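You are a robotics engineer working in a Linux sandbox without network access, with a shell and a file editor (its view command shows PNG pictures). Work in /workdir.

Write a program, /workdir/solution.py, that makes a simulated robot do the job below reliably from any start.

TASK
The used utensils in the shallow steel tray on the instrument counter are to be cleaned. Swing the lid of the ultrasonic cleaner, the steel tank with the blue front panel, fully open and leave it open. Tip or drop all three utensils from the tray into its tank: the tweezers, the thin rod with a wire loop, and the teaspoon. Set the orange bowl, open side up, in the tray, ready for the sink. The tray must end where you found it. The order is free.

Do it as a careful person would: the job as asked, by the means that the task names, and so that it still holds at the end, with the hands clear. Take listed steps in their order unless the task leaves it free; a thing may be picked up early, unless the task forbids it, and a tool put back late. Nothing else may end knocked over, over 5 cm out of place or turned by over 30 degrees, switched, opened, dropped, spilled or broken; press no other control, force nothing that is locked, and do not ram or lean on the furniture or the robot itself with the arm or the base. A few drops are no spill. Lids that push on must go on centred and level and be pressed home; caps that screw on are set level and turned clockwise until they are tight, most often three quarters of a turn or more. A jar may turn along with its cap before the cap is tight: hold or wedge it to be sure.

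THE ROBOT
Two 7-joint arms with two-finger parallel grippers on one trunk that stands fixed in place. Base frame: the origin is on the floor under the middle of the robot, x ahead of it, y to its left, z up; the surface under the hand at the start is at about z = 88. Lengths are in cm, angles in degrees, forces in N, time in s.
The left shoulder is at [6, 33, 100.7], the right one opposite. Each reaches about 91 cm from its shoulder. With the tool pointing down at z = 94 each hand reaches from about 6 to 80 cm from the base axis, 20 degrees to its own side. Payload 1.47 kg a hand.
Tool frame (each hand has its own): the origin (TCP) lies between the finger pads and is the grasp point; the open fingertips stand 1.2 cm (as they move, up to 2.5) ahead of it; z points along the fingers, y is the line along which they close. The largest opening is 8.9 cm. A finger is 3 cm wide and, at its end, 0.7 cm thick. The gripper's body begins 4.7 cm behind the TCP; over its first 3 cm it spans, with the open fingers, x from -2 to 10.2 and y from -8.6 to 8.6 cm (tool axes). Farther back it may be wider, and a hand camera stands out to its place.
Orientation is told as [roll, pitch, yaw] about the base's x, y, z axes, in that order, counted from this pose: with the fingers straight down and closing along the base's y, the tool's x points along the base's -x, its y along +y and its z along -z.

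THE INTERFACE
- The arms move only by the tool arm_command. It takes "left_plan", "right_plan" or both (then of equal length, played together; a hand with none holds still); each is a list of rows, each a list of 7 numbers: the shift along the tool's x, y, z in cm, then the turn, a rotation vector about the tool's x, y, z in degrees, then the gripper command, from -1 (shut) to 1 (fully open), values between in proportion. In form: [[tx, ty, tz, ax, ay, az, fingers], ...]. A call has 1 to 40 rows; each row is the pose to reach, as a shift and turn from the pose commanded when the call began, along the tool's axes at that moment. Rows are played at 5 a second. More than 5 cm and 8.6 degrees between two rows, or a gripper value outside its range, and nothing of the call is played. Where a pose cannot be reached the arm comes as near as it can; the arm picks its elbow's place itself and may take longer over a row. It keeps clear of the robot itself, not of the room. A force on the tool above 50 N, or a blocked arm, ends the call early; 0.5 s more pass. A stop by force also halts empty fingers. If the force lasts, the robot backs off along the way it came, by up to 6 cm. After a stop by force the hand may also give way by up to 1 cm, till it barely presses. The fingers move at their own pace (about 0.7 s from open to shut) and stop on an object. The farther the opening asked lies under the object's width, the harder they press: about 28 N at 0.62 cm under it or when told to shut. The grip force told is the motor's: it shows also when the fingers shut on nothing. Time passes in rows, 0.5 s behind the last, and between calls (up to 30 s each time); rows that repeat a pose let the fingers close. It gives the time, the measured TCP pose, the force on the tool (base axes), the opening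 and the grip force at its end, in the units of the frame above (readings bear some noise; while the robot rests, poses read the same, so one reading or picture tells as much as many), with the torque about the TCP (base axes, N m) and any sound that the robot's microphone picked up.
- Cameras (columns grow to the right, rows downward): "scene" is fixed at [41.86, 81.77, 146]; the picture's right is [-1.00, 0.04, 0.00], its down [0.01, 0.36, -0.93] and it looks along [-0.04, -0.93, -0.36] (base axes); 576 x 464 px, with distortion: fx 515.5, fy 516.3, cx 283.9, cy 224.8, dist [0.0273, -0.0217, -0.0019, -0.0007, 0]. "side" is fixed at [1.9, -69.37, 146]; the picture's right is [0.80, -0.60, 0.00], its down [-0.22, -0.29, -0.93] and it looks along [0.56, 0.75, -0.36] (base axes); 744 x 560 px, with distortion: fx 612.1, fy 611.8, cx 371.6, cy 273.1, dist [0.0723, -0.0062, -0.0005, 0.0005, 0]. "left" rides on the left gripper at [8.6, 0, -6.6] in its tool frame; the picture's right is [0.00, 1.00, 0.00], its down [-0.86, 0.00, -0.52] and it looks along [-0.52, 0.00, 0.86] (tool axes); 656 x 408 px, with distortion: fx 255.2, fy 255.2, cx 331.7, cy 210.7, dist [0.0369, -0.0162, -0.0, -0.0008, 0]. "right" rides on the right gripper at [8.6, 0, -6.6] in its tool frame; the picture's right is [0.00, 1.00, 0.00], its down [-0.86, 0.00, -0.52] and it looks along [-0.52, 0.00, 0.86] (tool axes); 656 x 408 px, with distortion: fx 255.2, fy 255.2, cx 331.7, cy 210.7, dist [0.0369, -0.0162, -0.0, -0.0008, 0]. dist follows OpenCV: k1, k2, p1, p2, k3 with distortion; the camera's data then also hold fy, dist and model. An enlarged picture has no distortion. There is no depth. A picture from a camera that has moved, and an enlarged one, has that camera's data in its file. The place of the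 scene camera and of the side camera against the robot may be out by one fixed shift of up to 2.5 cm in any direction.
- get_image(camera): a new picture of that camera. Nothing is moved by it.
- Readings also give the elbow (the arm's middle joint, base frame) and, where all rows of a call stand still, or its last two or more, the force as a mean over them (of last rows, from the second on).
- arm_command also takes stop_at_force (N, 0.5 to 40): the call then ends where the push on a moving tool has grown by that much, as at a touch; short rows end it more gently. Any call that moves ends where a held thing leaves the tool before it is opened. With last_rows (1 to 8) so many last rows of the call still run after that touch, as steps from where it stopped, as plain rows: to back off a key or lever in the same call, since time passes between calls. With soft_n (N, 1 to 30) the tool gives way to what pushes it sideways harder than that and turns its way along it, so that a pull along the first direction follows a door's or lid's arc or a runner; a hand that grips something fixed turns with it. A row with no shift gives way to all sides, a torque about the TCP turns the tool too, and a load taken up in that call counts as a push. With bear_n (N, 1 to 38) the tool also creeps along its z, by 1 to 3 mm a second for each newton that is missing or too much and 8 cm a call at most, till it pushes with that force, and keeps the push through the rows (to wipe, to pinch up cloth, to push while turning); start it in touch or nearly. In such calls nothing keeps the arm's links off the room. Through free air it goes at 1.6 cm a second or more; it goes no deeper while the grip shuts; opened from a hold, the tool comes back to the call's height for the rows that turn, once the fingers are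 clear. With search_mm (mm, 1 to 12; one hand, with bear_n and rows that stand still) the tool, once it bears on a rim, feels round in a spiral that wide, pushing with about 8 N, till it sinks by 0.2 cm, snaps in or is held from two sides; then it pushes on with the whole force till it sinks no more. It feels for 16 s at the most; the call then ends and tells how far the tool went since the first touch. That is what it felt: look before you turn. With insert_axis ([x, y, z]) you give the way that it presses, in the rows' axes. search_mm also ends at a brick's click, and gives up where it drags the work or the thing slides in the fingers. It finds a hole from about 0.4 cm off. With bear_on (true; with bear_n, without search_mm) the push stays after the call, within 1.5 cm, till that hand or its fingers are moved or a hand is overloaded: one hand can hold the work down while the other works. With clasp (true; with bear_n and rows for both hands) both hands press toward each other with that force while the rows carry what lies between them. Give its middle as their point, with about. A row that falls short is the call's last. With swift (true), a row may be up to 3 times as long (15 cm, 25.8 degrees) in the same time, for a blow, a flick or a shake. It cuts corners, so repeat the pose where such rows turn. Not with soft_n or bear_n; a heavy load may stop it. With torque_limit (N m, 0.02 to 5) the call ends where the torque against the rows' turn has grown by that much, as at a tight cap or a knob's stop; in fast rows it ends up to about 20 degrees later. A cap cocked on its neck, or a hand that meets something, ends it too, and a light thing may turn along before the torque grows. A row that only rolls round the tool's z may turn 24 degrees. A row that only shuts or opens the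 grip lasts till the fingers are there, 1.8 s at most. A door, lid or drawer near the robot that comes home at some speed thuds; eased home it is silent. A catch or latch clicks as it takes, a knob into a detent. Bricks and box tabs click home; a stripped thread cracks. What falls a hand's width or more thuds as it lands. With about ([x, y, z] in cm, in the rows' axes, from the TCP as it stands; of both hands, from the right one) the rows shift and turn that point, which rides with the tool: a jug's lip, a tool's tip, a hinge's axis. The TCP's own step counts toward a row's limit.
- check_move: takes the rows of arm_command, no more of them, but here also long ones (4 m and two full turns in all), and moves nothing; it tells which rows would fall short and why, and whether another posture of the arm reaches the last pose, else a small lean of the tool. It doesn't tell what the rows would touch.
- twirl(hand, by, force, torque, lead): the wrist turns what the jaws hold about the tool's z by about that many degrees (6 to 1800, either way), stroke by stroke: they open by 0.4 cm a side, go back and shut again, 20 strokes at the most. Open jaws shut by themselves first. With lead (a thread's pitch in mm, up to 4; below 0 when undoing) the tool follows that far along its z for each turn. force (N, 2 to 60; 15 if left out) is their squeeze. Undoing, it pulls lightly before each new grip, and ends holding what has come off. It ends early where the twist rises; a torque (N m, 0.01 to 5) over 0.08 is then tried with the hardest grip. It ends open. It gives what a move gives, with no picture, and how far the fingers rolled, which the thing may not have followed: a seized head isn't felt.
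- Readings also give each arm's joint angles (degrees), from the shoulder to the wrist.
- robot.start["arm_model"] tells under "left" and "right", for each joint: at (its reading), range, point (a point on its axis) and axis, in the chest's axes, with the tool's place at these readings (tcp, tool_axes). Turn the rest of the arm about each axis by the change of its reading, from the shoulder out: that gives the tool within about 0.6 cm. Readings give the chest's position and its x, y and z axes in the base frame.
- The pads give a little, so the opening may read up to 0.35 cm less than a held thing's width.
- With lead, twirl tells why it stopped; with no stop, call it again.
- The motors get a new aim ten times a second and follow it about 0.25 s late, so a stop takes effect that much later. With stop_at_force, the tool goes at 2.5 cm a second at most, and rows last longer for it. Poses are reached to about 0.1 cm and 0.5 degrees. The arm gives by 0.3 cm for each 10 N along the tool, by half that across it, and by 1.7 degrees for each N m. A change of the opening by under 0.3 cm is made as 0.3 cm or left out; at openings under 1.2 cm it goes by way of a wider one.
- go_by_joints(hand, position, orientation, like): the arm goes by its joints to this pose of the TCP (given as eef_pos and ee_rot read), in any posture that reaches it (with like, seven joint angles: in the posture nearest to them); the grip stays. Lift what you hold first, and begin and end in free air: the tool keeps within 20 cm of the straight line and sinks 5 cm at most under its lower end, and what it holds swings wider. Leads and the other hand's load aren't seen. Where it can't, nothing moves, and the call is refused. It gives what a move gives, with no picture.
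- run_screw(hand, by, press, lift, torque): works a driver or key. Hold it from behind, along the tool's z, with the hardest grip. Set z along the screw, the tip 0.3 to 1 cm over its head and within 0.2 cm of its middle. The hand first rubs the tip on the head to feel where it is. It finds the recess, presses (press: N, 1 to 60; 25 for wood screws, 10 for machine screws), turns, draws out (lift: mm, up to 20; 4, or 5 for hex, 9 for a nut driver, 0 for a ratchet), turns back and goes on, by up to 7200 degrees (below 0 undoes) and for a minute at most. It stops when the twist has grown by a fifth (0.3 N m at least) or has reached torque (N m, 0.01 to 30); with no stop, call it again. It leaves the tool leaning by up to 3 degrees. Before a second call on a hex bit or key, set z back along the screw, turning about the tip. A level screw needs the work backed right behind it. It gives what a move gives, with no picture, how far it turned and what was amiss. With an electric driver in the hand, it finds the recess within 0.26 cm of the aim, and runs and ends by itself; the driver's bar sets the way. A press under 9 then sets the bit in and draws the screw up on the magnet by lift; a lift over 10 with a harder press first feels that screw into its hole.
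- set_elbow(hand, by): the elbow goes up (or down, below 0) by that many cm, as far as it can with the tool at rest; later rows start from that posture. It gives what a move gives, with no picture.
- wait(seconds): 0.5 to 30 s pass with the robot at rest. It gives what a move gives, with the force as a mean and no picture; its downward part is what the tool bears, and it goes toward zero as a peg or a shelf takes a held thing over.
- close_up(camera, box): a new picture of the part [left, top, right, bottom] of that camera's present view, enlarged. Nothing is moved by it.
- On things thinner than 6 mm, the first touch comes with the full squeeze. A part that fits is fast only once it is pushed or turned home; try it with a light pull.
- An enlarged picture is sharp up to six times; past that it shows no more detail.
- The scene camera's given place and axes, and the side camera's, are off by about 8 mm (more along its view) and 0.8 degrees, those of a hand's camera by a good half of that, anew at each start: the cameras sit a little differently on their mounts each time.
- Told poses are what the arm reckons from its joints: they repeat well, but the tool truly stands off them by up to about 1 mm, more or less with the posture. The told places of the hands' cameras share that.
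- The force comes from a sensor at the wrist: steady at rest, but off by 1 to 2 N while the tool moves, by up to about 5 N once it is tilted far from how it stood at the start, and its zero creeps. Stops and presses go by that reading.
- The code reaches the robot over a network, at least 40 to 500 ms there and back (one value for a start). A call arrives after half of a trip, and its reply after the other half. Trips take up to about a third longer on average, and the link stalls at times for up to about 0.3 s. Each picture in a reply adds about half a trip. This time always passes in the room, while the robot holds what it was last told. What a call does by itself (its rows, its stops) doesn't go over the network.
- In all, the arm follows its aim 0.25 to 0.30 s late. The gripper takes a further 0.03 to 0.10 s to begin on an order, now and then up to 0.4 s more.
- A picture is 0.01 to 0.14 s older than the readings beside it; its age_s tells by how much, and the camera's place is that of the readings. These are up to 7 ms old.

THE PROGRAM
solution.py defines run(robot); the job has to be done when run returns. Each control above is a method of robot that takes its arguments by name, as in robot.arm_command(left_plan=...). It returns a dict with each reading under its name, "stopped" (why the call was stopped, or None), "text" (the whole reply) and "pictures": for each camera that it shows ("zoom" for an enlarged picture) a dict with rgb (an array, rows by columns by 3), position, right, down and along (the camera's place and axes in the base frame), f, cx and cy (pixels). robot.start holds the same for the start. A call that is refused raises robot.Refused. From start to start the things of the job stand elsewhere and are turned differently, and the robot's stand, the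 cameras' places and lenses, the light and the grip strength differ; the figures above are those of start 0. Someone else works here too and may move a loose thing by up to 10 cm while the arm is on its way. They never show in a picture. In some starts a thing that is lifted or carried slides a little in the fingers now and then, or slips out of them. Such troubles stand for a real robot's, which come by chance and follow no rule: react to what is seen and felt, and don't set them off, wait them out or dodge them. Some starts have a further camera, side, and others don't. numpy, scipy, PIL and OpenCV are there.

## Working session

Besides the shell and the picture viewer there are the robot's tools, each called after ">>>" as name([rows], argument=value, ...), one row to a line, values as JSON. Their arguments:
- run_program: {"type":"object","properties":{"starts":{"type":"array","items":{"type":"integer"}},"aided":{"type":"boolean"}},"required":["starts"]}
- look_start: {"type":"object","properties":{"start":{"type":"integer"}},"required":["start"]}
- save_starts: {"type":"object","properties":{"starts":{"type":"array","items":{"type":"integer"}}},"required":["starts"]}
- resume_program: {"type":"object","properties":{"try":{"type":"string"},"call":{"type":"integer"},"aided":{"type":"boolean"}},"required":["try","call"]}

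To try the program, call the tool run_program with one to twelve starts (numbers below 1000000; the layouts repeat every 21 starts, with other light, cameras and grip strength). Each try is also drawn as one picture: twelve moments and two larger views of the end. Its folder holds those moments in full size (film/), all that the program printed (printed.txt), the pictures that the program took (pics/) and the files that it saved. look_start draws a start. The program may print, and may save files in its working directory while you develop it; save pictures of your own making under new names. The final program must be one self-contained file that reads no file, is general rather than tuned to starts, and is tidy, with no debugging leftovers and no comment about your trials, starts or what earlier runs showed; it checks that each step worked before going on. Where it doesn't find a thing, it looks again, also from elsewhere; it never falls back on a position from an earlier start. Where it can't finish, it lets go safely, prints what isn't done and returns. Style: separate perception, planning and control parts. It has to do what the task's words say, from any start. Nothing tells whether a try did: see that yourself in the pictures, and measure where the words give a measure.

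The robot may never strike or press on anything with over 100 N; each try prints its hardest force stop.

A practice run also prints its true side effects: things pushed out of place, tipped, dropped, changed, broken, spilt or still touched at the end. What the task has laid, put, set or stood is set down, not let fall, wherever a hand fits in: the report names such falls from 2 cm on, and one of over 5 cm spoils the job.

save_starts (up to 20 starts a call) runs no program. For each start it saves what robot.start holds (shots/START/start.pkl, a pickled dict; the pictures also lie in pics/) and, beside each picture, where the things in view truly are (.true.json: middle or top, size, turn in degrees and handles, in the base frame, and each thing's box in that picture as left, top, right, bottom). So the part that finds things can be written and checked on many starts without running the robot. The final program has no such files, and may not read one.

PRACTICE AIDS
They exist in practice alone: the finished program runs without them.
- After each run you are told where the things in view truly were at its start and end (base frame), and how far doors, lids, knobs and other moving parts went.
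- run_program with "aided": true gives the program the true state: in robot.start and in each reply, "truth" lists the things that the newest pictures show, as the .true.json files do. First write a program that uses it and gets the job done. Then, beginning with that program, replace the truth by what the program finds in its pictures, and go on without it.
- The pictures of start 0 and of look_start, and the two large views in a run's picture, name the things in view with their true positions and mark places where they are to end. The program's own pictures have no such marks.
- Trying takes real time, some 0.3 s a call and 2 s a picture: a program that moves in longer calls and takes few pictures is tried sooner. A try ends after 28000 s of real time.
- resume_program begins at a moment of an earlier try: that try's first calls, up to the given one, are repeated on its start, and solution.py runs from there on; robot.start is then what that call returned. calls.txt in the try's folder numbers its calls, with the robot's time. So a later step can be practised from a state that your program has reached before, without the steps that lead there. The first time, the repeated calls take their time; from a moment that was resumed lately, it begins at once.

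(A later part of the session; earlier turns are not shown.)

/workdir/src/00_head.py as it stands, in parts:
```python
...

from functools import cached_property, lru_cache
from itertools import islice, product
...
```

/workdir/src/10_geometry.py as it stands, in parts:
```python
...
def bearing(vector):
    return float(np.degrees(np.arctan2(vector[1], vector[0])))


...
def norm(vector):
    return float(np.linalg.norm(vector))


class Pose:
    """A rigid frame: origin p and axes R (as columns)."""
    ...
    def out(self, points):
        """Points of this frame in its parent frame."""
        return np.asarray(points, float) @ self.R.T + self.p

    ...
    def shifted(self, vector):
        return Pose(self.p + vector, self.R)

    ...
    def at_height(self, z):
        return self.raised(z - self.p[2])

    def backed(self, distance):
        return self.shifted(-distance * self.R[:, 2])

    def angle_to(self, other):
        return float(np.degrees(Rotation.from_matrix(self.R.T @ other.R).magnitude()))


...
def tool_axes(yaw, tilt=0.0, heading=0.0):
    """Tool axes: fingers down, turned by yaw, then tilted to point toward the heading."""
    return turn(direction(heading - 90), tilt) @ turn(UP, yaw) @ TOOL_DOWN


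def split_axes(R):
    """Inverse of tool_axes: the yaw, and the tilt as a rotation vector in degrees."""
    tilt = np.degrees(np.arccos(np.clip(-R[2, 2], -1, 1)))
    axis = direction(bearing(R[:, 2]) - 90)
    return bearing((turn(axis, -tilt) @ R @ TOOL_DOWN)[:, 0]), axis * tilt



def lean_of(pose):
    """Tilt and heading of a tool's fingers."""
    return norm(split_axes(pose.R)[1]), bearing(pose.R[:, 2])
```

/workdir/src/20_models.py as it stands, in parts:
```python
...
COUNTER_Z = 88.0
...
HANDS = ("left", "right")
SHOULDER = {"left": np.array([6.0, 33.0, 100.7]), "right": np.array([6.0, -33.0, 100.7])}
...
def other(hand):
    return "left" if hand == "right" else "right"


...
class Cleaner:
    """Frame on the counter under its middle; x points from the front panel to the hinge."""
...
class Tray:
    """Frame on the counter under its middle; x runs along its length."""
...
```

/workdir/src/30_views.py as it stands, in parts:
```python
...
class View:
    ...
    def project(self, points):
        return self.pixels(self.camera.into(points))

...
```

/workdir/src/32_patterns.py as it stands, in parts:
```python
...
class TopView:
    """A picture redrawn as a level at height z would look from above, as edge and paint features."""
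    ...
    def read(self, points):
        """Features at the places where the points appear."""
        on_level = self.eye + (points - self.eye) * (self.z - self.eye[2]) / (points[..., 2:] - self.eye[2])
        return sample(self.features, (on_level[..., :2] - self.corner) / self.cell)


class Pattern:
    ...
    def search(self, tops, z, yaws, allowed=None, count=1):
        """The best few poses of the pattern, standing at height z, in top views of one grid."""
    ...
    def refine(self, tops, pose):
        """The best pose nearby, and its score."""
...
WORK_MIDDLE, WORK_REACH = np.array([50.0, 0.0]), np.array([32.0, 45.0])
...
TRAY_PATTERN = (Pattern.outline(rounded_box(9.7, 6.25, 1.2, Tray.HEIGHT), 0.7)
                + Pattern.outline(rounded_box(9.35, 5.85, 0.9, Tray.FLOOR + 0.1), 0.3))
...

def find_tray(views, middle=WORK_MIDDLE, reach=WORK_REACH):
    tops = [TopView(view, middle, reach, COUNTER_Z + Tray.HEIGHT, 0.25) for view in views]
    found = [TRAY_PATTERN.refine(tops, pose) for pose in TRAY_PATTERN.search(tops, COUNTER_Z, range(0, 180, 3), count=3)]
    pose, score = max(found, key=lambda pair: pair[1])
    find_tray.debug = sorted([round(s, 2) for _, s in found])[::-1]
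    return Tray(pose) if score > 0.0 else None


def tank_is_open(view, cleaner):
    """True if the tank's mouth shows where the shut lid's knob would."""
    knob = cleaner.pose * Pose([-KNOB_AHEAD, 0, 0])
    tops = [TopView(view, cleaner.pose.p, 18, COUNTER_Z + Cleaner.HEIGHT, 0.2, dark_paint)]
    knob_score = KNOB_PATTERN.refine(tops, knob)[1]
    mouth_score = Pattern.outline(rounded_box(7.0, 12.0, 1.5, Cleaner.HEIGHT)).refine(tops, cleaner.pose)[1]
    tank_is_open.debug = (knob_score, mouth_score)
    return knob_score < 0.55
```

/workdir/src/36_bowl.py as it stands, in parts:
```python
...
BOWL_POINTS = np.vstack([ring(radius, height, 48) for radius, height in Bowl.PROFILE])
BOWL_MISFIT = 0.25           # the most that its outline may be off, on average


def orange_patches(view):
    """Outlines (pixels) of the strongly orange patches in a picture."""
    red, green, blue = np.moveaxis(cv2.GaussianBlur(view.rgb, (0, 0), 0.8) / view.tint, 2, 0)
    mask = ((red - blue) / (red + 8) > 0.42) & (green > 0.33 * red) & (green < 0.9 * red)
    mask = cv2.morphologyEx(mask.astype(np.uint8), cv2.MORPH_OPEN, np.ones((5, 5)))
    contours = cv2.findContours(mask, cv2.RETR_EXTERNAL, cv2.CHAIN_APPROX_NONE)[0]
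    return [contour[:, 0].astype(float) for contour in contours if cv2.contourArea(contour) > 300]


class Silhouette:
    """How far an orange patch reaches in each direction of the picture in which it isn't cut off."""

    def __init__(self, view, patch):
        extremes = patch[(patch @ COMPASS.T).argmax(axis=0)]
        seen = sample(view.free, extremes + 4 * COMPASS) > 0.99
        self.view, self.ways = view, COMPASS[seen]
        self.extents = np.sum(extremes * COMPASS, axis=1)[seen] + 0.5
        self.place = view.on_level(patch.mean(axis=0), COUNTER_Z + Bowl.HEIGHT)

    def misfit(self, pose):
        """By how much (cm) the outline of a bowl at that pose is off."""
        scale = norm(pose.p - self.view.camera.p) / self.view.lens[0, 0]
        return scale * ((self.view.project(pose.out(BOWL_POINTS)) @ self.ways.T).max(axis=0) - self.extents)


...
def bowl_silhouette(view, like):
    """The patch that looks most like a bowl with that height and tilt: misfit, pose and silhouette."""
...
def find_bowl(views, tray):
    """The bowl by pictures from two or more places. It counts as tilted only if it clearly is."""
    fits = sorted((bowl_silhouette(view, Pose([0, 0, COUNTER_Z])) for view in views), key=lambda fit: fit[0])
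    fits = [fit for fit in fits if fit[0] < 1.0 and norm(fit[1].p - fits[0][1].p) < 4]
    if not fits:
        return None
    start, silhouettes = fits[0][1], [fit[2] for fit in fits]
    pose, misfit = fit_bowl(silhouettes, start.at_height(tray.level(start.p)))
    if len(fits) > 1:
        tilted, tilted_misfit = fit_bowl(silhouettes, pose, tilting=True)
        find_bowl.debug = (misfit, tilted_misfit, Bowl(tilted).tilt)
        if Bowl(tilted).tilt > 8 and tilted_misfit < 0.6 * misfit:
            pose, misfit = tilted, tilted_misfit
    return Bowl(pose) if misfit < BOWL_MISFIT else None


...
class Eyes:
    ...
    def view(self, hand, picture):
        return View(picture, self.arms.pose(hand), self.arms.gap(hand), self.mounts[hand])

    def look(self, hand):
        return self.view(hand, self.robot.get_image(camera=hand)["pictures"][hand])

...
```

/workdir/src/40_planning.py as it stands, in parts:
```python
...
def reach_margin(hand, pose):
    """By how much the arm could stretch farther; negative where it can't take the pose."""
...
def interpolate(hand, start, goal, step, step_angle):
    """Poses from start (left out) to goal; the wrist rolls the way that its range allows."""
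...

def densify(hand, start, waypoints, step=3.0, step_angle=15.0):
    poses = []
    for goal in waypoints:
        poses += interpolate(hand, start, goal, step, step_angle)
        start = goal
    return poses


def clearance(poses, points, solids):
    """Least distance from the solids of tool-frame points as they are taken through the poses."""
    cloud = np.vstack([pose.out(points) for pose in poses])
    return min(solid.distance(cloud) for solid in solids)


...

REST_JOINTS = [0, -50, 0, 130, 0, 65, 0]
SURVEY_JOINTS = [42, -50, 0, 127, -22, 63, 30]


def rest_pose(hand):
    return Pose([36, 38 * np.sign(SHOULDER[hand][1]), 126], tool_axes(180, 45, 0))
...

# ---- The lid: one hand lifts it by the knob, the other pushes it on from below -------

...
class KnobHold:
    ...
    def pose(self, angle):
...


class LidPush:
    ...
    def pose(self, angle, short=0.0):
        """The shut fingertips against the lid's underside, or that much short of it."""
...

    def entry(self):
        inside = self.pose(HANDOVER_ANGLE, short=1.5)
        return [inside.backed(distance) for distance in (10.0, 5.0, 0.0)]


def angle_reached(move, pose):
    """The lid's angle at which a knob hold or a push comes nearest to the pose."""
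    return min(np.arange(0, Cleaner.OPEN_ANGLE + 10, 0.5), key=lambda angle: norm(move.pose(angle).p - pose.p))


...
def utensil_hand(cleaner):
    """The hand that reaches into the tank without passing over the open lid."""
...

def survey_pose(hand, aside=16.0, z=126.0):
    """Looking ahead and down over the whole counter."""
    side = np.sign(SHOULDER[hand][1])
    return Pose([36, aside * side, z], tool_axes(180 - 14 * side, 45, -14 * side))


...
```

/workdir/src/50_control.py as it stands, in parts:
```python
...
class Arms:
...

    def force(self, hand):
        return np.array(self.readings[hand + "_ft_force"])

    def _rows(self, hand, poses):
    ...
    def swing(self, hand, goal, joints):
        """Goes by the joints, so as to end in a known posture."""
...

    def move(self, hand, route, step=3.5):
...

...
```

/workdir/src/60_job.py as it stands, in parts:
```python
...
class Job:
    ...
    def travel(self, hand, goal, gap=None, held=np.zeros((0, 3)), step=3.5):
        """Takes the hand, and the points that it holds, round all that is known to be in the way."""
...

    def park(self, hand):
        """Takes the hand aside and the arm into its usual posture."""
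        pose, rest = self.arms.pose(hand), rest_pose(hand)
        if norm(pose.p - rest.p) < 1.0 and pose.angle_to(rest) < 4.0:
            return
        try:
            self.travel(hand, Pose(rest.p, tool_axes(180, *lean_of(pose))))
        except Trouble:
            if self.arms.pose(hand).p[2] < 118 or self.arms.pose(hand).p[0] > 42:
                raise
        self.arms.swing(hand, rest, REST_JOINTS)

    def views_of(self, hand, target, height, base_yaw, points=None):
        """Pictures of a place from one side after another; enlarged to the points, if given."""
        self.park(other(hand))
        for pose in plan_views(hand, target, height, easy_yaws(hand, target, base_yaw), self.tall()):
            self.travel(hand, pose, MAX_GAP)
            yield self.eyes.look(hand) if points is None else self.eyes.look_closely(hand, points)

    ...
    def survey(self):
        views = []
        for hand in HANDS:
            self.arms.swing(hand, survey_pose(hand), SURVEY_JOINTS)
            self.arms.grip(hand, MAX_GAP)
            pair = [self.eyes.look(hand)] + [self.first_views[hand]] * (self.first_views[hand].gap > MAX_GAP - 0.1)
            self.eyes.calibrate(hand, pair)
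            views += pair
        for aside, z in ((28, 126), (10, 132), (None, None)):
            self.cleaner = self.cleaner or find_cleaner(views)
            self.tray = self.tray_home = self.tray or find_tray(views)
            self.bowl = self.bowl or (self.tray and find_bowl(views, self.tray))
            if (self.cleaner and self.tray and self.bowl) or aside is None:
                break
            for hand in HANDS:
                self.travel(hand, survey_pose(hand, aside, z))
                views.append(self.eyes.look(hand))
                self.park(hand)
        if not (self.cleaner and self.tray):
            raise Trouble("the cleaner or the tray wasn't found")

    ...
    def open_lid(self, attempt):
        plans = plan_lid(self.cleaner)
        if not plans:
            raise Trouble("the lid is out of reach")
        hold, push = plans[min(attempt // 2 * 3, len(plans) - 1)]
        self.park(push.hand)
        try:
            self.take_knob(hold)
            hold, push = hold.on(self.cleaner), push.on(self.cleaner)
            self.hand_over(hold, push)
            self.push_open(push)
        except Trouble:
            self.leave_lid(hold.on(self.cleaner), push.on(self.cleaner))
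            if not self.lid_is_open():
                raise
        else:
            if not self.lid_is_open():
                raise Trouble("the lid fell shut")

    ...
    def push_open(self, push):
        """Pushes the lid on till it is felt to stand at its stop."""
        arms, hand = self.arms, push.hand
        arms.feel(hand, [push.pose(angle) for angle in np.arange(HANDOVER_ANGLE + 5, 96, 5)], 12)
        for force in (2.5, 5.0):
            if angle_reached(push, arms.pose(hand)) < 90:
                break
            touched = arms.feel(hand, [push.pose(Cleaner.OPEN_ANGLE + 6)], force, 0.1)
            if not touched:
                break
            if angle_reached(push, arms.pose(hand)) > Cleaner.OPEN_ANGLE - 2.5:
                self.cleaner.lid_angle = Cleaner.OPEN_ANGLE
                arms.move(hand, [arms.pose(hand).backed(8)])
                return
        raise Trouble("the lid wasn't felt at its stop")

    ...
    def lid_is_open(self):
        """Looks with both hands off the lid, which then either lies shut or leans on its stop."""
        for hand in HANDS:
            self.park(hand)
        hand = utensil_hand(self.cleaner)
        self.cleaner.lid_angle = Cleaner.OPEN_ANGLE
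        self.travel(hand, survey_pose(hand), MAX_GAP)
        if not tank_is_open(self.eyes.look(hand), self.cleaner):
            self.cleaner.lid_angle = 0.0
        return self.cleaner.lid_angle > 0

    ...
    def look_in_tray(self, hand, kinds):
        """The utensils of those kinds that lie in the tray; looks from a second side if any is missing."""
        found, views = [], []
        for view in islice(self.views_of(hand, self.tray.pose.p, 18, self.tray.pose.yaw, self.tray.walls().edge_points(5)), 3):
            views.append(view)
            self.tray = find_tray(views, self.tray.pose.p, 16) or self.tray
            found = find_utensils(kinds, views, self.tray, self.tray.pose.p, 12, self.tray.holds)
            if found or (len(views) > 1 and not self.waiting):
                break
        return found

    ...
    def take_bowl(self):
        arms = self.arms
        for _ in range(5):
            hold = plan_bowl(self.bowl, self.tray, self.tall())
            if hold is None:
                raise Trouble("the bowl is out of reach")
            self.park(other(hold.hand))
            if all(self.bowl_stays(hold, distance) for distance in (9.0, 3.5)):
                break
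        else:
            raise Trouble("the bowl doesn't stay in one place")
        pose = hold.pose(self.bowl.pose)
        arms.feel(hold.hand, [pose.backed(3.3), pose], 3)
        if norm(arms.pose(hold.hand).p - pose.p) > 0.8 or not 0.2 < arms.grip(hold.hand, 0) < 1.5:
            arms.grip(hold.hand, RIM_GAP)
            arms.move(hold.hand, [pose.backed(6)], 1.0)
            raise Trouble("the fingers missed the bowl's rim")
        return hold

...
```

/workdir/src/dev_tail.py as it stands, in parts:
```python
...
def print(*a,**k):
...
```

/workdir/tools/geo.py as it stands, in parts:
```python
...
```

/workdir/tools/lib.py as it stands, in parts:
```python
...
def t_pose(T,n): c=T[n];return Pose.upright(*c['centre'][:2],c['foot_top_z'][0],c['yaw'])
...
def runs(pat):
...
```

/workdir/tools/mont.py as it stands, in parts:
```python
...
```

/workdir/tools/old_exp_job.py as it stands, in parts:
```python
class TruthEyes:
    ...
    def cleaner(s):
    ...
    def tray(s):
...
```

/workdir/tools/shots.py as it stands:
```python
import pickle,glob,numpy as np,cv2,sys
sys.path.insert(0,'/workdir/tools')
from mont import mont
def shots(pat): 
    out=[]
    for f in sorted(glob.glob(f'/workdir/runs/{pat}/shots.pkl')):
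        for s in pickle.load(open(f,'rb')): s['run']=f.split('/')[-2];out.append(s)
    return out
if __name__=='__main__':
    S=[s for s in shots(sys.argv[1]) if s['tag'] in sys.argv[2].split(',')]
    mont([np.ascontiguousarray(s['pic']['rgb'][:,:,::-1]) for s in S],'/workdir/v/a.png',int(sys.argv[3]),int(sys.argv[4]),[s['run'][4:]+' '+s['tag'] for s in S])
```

View /workdir/v/a.png

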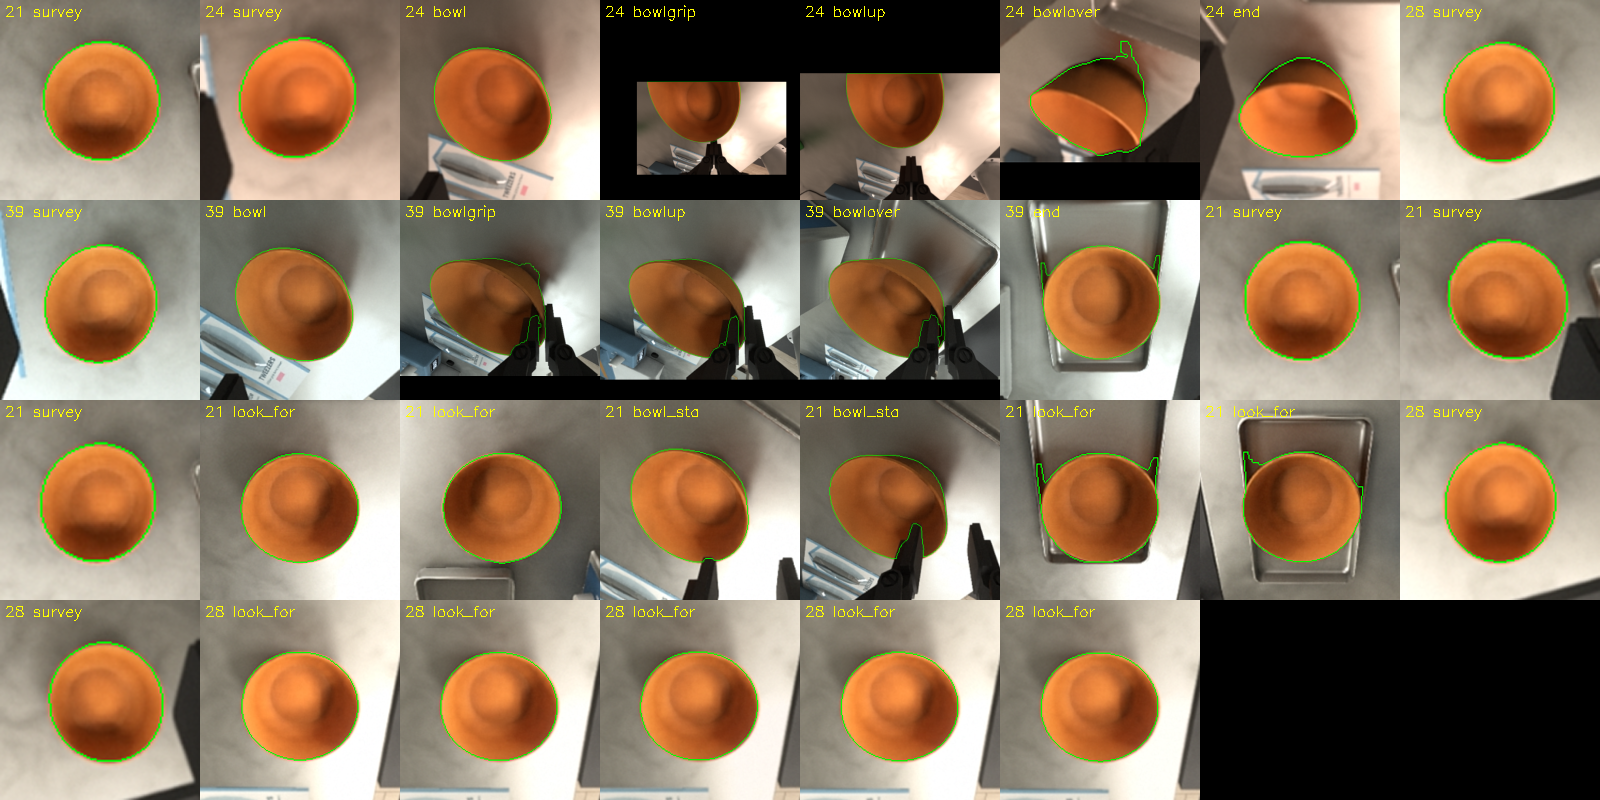

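```bash
cd /workdir; python3 - <<'E'
s=open('src/36_bowl.py').read()
a=s.index('def orange_patches');b=s.index('class Silhouette')
s=s[:a]+'''def orange_patches(view):
    """Outlines (pixels) of the plump, strongly orange patches in a picture, without their reflections."""
    red, green, blue = np.moveaxis(cv2.GaussianBlur(view.rgb, (0, 0), 0.8) / view.tint, 2, 0)
    strength = (red - blue) / (red + 8) * (green > 0.3 * red) * (green < 0.92 * red)
    labels, count = ndimage.label(ndimage.binary_opening(strength > 0.42, np.ones((5, 5))))
    outlines = []
    for patch in (labels == label for label in range(1, count + 1)):
        if patch.sum() > 300:
            patch = ndimage.binary_fill_holes(patch & (strength > 0.68 * np.median(strength[patch])))
            depth = ndimage.distance_transform_edt(np.pad(patch, 1))[1:-1, 1:-1]
            radius = 0.3 * depth.max()
            plump = patch & (ndimage.distance_transform_edt(depth <= radius) <= radius + 1)
            contours = cv2.findContours(plump.astype(np.uint8), cv2.RETR_EXTERNAL, cv2.CHAIN_APPROX_NONE)[0]
            outlines += [contour[:, 0].astype(float) for contour in contours if cv2.contourArea(contour) > 300]
    return outlines


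'''+s[b:]
s=s.replace("axis=1)[seen] + 0.5","axis=1)[seen]")
open('src/36_bowl.py','w').write(s)
E
cat > /tmp/c.py <<'E'
exec(open('/workdir/tools/lib.py').read())
for r,S in runs('01[01]*'):
    k=0
    for s in S:
        if 'bowl' in s['tag'] or s['tag'] in('survey','end','start','__init__'):
            v=s['view'];T=s['truth'];pose=t_pose(T,'orange mask bowl')
            px=v.project(pose.out(BOWL_POINTS));c=px.mean(0)
            if not(0<c[0]<656 and 0<c[1]<408): continue
            k+=1
            if r=='011_start21' and k>16: continue
            t=time.time();m,p,sil=bowl_silhouette(v,Pose([0,0,pose.p[2]]))
            if sil is None: print(r,s['tag'],'none');continue
            print(r[4:],s['tag'][:10],s['hand'][0],round(m,2),(p.p-pose.p)[:2],'mean',round(sil.misfit(p).mean(),2),len(sil.ways),round(time.time()-t,1))
E
python3 /tmp/c.py
```

```text
start21 start l 0.06 [ 0.23 -0.04] mean 0.04 48 0.1
start21 start r 0.12 [-0.07 -0.74] mean 0.11 48 0.1
start21 survey l 0.05 [ 0.04 -0.03] mean 0.05 48 0.2
start21 survey r 0.08 [0.06 0.2 ] mean 0.03 48 0.2
start24 start l 0.05 [-0.27  0.02] mean -0.01 48 0.1
start24 start r 0.07 [-0.53  0.05] mean 0.06 48 0.1
start24 survey l 0.06 [ 0.24 -0.31] mean 0.06 48 0.2
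start24 survey r 0.14 [ 0.22 -0.24] mean 0.13 48 0.1
start24 bowl l 0.09 [-0.04 -0.17] mean 0.08 48 0.1
start24 bowlgrip l 0.81 [-0.43  1.  ] mean 0.53 35 0.0
start24 bowlup l 0.5 [-0.09  0.36] mean 0.45 39 0.0
start24 bowlover l 0.2 [-0.62 -0.94] mean -0.01 34 0.0
start24 end l 0.11 [-0.11 -0.54] mean 0.1 38 0.0
start28 start l 0.06 [-0.01 -0.06] mean 0.05 48 0.1
start28 start r 0.77 [ 0.   -0.87] mean 0.71 31 0.1
start28 survey l 0.08 [ 0.08 -0.19] mean 0.06 31 0.1
start28 survey r 0.19 [ 0.29 -0.29] mean 0.19 48 0.1
start39 start l 0.05 [0.   0.07] mean 0.03 48 0.1
start39 survey l 0.08 [ 0.06 -0.32] mean 0.08 48 0.1
start39 survey r 0.15 [ 0.35 -0.23] mean 0.15 48 0.1
start39 bowl l 0.09 [-0.02 -0.17] mean 0.08 48 0.0
start39 bowlgrip l 0.11 [-0.2  -0.33] mean -0.01 35 0.1
start39 bowlup l 0.13 [ 0.06 -0.04] mean 0.09 35 0.1
start39 bowlover l 0.06 [ 0.08 -0.12] mean 0.01 34 0.1
start39 end l 0.1 [-0.01 -0.08] mean -0.05 48 0.1
start21 __init__ l 0.06 [ 0.23 -0.05] mean 0.04 48 0.1
start21 __init__ r 0.12 [-0.08 -0.74] mean 0.11 48 0.1
start21 survey l 0.06 [ 0.05 -0.04] mean 0.06 48 0.1
start21 survey r 0.1 [0.05 0.2 ] mean 0.06 48 0.1
start21 survey l 0.05 [0.07 0.01] mean 0.03 40 0.1
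start21 survey r 0.12 [0.07 0.31] mean 0.05 48 0.1
start21 survey l 0.06 [ 0.04 -0.05] mean 0.06 48 0.1
start21 survey r 0.06 [0.01 0.27] mean 0.04 40 0.1
start21 look_for_b l 0.06 [ 0.07 -0.02] mean 0.06 48 0.1
start21 look_for_b l 0.03 [ 0.07 -0.05] mean 0.01 48 0.1
start21 bowl_stays l 0.06 [-0.01 -0.09] mean 0.05 46 0.1
start21 bowl_stays l 0.22 [-0.01 -0.14] mean 0.2 45 0.0
start21 look_for_b l 0.16 [ 0.04 -0.11] mean -0.13 48 0.0
start21 look_for_b l 0.12 [0.01 0.1 ] mean -0.1 48 0.1
start21 look_for_b l 0.12 [ 0.12 -0.04] mean -0.02 48 0.0
start21 look_for_b l 0.14 [-0.15 -0.03] mean -0.1 48 0.1
start28 __init__ l 0.06 [-0.03 -0.07] mean 0.05 48 0.1
start28 __init__ r 0.77 [ 0.02 -0.88] mean 0.71 31 0.1
start28 survey l 0.09 [ 0.09 -0.19] mean 0.06 30 0.1
start28 survey r 0.19 [ 0.27 -0.26] mean 0.19 48 0.1
start28 survey l 0.05 [ 0.14 -0.14] mean 0.05 34 0.1
start28 survey r 0.19 [ 0.23 -0.22] mean 0.19 48 0.1
start28 look_for_b l 0.1 [ 0.1  -0.14] mean 0.1 48 0.1
start28 look_for_b l 0.1 [ 0.07 -0.16] mean 0.1 48 0.1
start28 look_for_b l 0.1 [ 0.11 -0.16] mean 0.1 48 0.1
start28 look_for_b l 0.09 [ 0.1  -0.15] mean 0.09 48 0.1
start28 look_for_b l 0.09 [ 0.1  -0.12] mean 0.09 48 0.1
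```

```bash
cd /workdir; python3 - <<'E'
import re
def sub(f,a,b,n=1):
    s=open(f).read();assert a in s,(f,a);open(f,'w').write(s.replace(a,b) if n==0 else s.replace(a,b,n))
def between(f,a,b,new):
    s=open(f).read();i=s.index(a);j=s.index(b,i);open(f,'w').write(s[:i]+new+s[j:])
sub('src/36_bowl.py',"axis=1)[seen]\n","axis=1)[seen] + 0.5\n")
sub('src/36_bowl.py',"BOWL_MISFIT = 0.25 ","BOWL_MISFIT = 0.3  ")
sub('src/36_bowl.py',"fits = [fit for fit in fits if fit[0] < 1.0 and norm(fit[1].p - fits[0][1].p) < 4]","fits = [fit for fit in fits if fit[0] < min(1.0, 2 * fits[0][0] + 0.15) and norm(fit[1].p - fits[0][1].p) < 4]")
between('src/32_patterns.py','def find_tray','def tank_is_open','''def find_tray(views, known=None):
    """The tray, anywhere on the counter or about where it is known to have been."""
    middle, reach = (known.pose.p, 22) if known else (WORK_MIDDLE, WORK_REACH)
    tops = [TopView(view, middle, reach, COUNTER_Z + Tray.HEIGHT, 0.25) for view in views]
    found = [TRAY_PATTERN.refine(tops, pose) for pose in TRAY_PATTERN.search(tops, COUNTER_Z, range(0, 180, 3), count=3)]
    pose, score = max(found, key=lambda pair: pair[1] + (0.08 if known and norm(pair[0].p - known.pose.p) < 0.8 else 0))
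    find_tray.debug = sorted([round(s, 2) for _, s in found])[::-1]
    return Tray(pose) if score > 0.5 else None


''')
between('src/40_planning.py','REST_JOINTS = ','# ---- The lid: one','''def ways_out(pose, level):
    """Short ways from a pose into freer air: up to a level, and back from under the cabinet."""
    ways = {}
    for z, x in product((0.0, level, 116.0, 126.0), (np.inf, 36.0, 30.0)):
        up = pose.at_height(max(z, pose.p[2]))
        back = up.shifted([min(0.0, x - up.p[0]), 0, 0])
        ways[tuple(back.p.round(1))] = [up, back]
    return list(ways.values())


def route_length(start, route):
    return sum(norm(b.p - a.p) + 0.2 * a.angle_to(b) for a, b in zip([start] + route, route))


def plan_route(hand, start, goal, points, solids):
    """The shortest of some routes to the goal that keeps the given tool-frame points clear of the solids."""
    routes = []
    for out, back in product(ways_out(start, goal.p[2]), ways_out(goal, start.p[2])):
        for turning in ([], [Pose(out[-1].p, goal.R)], [Pose(back[-1].p, start.R)]):
            routes.append(out + turning + back[::-1] + [goal])
    wanted = min(2.5, clearance([start, goal], points, solids) - 0.1)
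    best, best_room = None, -np.inf
    for route in sorted(routes, key=lambda route: route_length(start, route)):
        poses = densify(hand, start, route)
        room = clearance(poses, points, solids) + min(0.0, min(reach_margin(hand, pose) for pose in poses) - 1.0)
        if room >= wanted:
            return route
        if room > best_room:
            best, best_room = route, room
    return best if best_room > min(0.3, wanted - 0.5) else None


def rest_pose(hand):
    return Pose([36, 38 * np.sign(SHOULDER[hand][1]), 126], tool_axes(180, 45, 0))


''')
between('src/40_planning.py','def densify','def clearance','''def densify(hand, start, waypoints, step=3.0, step_angle=15.0):
    poses = []
    for goal in waypoints:
        if norm(goal.p - start.p) > 1e-6 or goal.angle_to(start) > 1e-4:
            poses += interpolate(hand, start, goal, step, step_angle)
        start = goal
    return poses or [start]


''')
sub('src/40_planning.py','def survey_pose','SURVEY_JOINTS = [42, -50, 0, 127, -22, 63, 30]\n\n\ndef survey_pose')
sub('src/40_planning.py','''        return [inside.backed(distance) for distance in (10.0, 5.0, 0.0)]
''','''        return [inside.backed(distance) for distance in (10.0, 5.0, 0.0)]

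    def exit(self, pose):
        """Back from the lid, then tipping down without a turn aside, which would wind up the wrist."""
        away, heading = pose.backed(10), bearing(self.R[:, 2])
        return [away, Pose(away.p, tool_axes(heading + 180, 45, heading))]
''')
sub('src/50_control.py','''    def force(self, hand):
        return np.array(self.readings[hand + "_ft_force"])
''','''    def wrist_is_wound_up(self, hand):
        joints = self.readings[hand + "_joint angles"]
        return abs(joints[4]) > 100 or joints[5] < 0
''')
sub('src/10_geometry.py','''

def lean_of(pose):
    """Tilt and heading of a tool's fingers."""
    return norm(split_axes(pose.R)[1]), bearing(pose.R[:, 2])
''','\n')
J='src/60_job.py'
between(J,'    def park','    def views_of','''    def park(self, hand):
        pose, rest = self.arms.pose(hand), rest_pose(hand)
        if norm(pose.p - rest.p) > 1.0 or pose.angle_to(rest) > 4.0:
            self.travel(hand, rest)

    def make_way_for(self, hand):
        """Parks the other hand, and unwinds this hand's wrist if it needs that."""
        self.park(other(hand))
        if self.arms.wrist_is_wound_up(hand):
            with suppress(Trouble):
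                self.park(hand)
            self.arms.swing(hand, survey_pose(hand), SURVEY_JOINTS)

''')
sub(J,'''        self.park(other(hand))
        for pose in plan_views''','''        self.make_way_for(hand)
        for pose in plan_views''')
sub(J,'''        self.park(push.hand)
        try:''','''        self.make_way_for(hold.hand)
        try:''')
sub(J,"arms.move(hand, [arms.pose(hand).backed(8)])\n                return","arms.move(hand, push.exit(arms.pose(hand)))\n                return")
sub(J,'''        for hand in HANDS:
            self.park(hand)
        hand = utensil_hand(self.cleaner)
        self.cleaner.lid_angle = Cleaner.OPEN_ANGLE
''','''        hand = utensil_hand(self.cleaner)
        self.make_way_for(hand)
''')
sub(J,'''        if not tank_is_open(self.eyes.look(hand), self.cleaner):
            self.cleaner.lid_angle = 0.0
''','''        self.cleaner.lid_angle = Cleaner.OPEN_ANGLE * tank_is_open(self.eyes.look(hand), self.cleaner)
''')
sub(J,"self.park(other(hold.hand))\n            if all","self.make_way_for(hold.hand)\n            if all")
sub(J,"find_tray(views, self.tray.pose.p, 16)","find_tray(views, self.tray)")
sub('src/00_head.py','from functools','from contextlib import suppress\nfrom functools')
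E
sh mk.sh 1; python3 -c "import solution"
```

```text
(no output)
```

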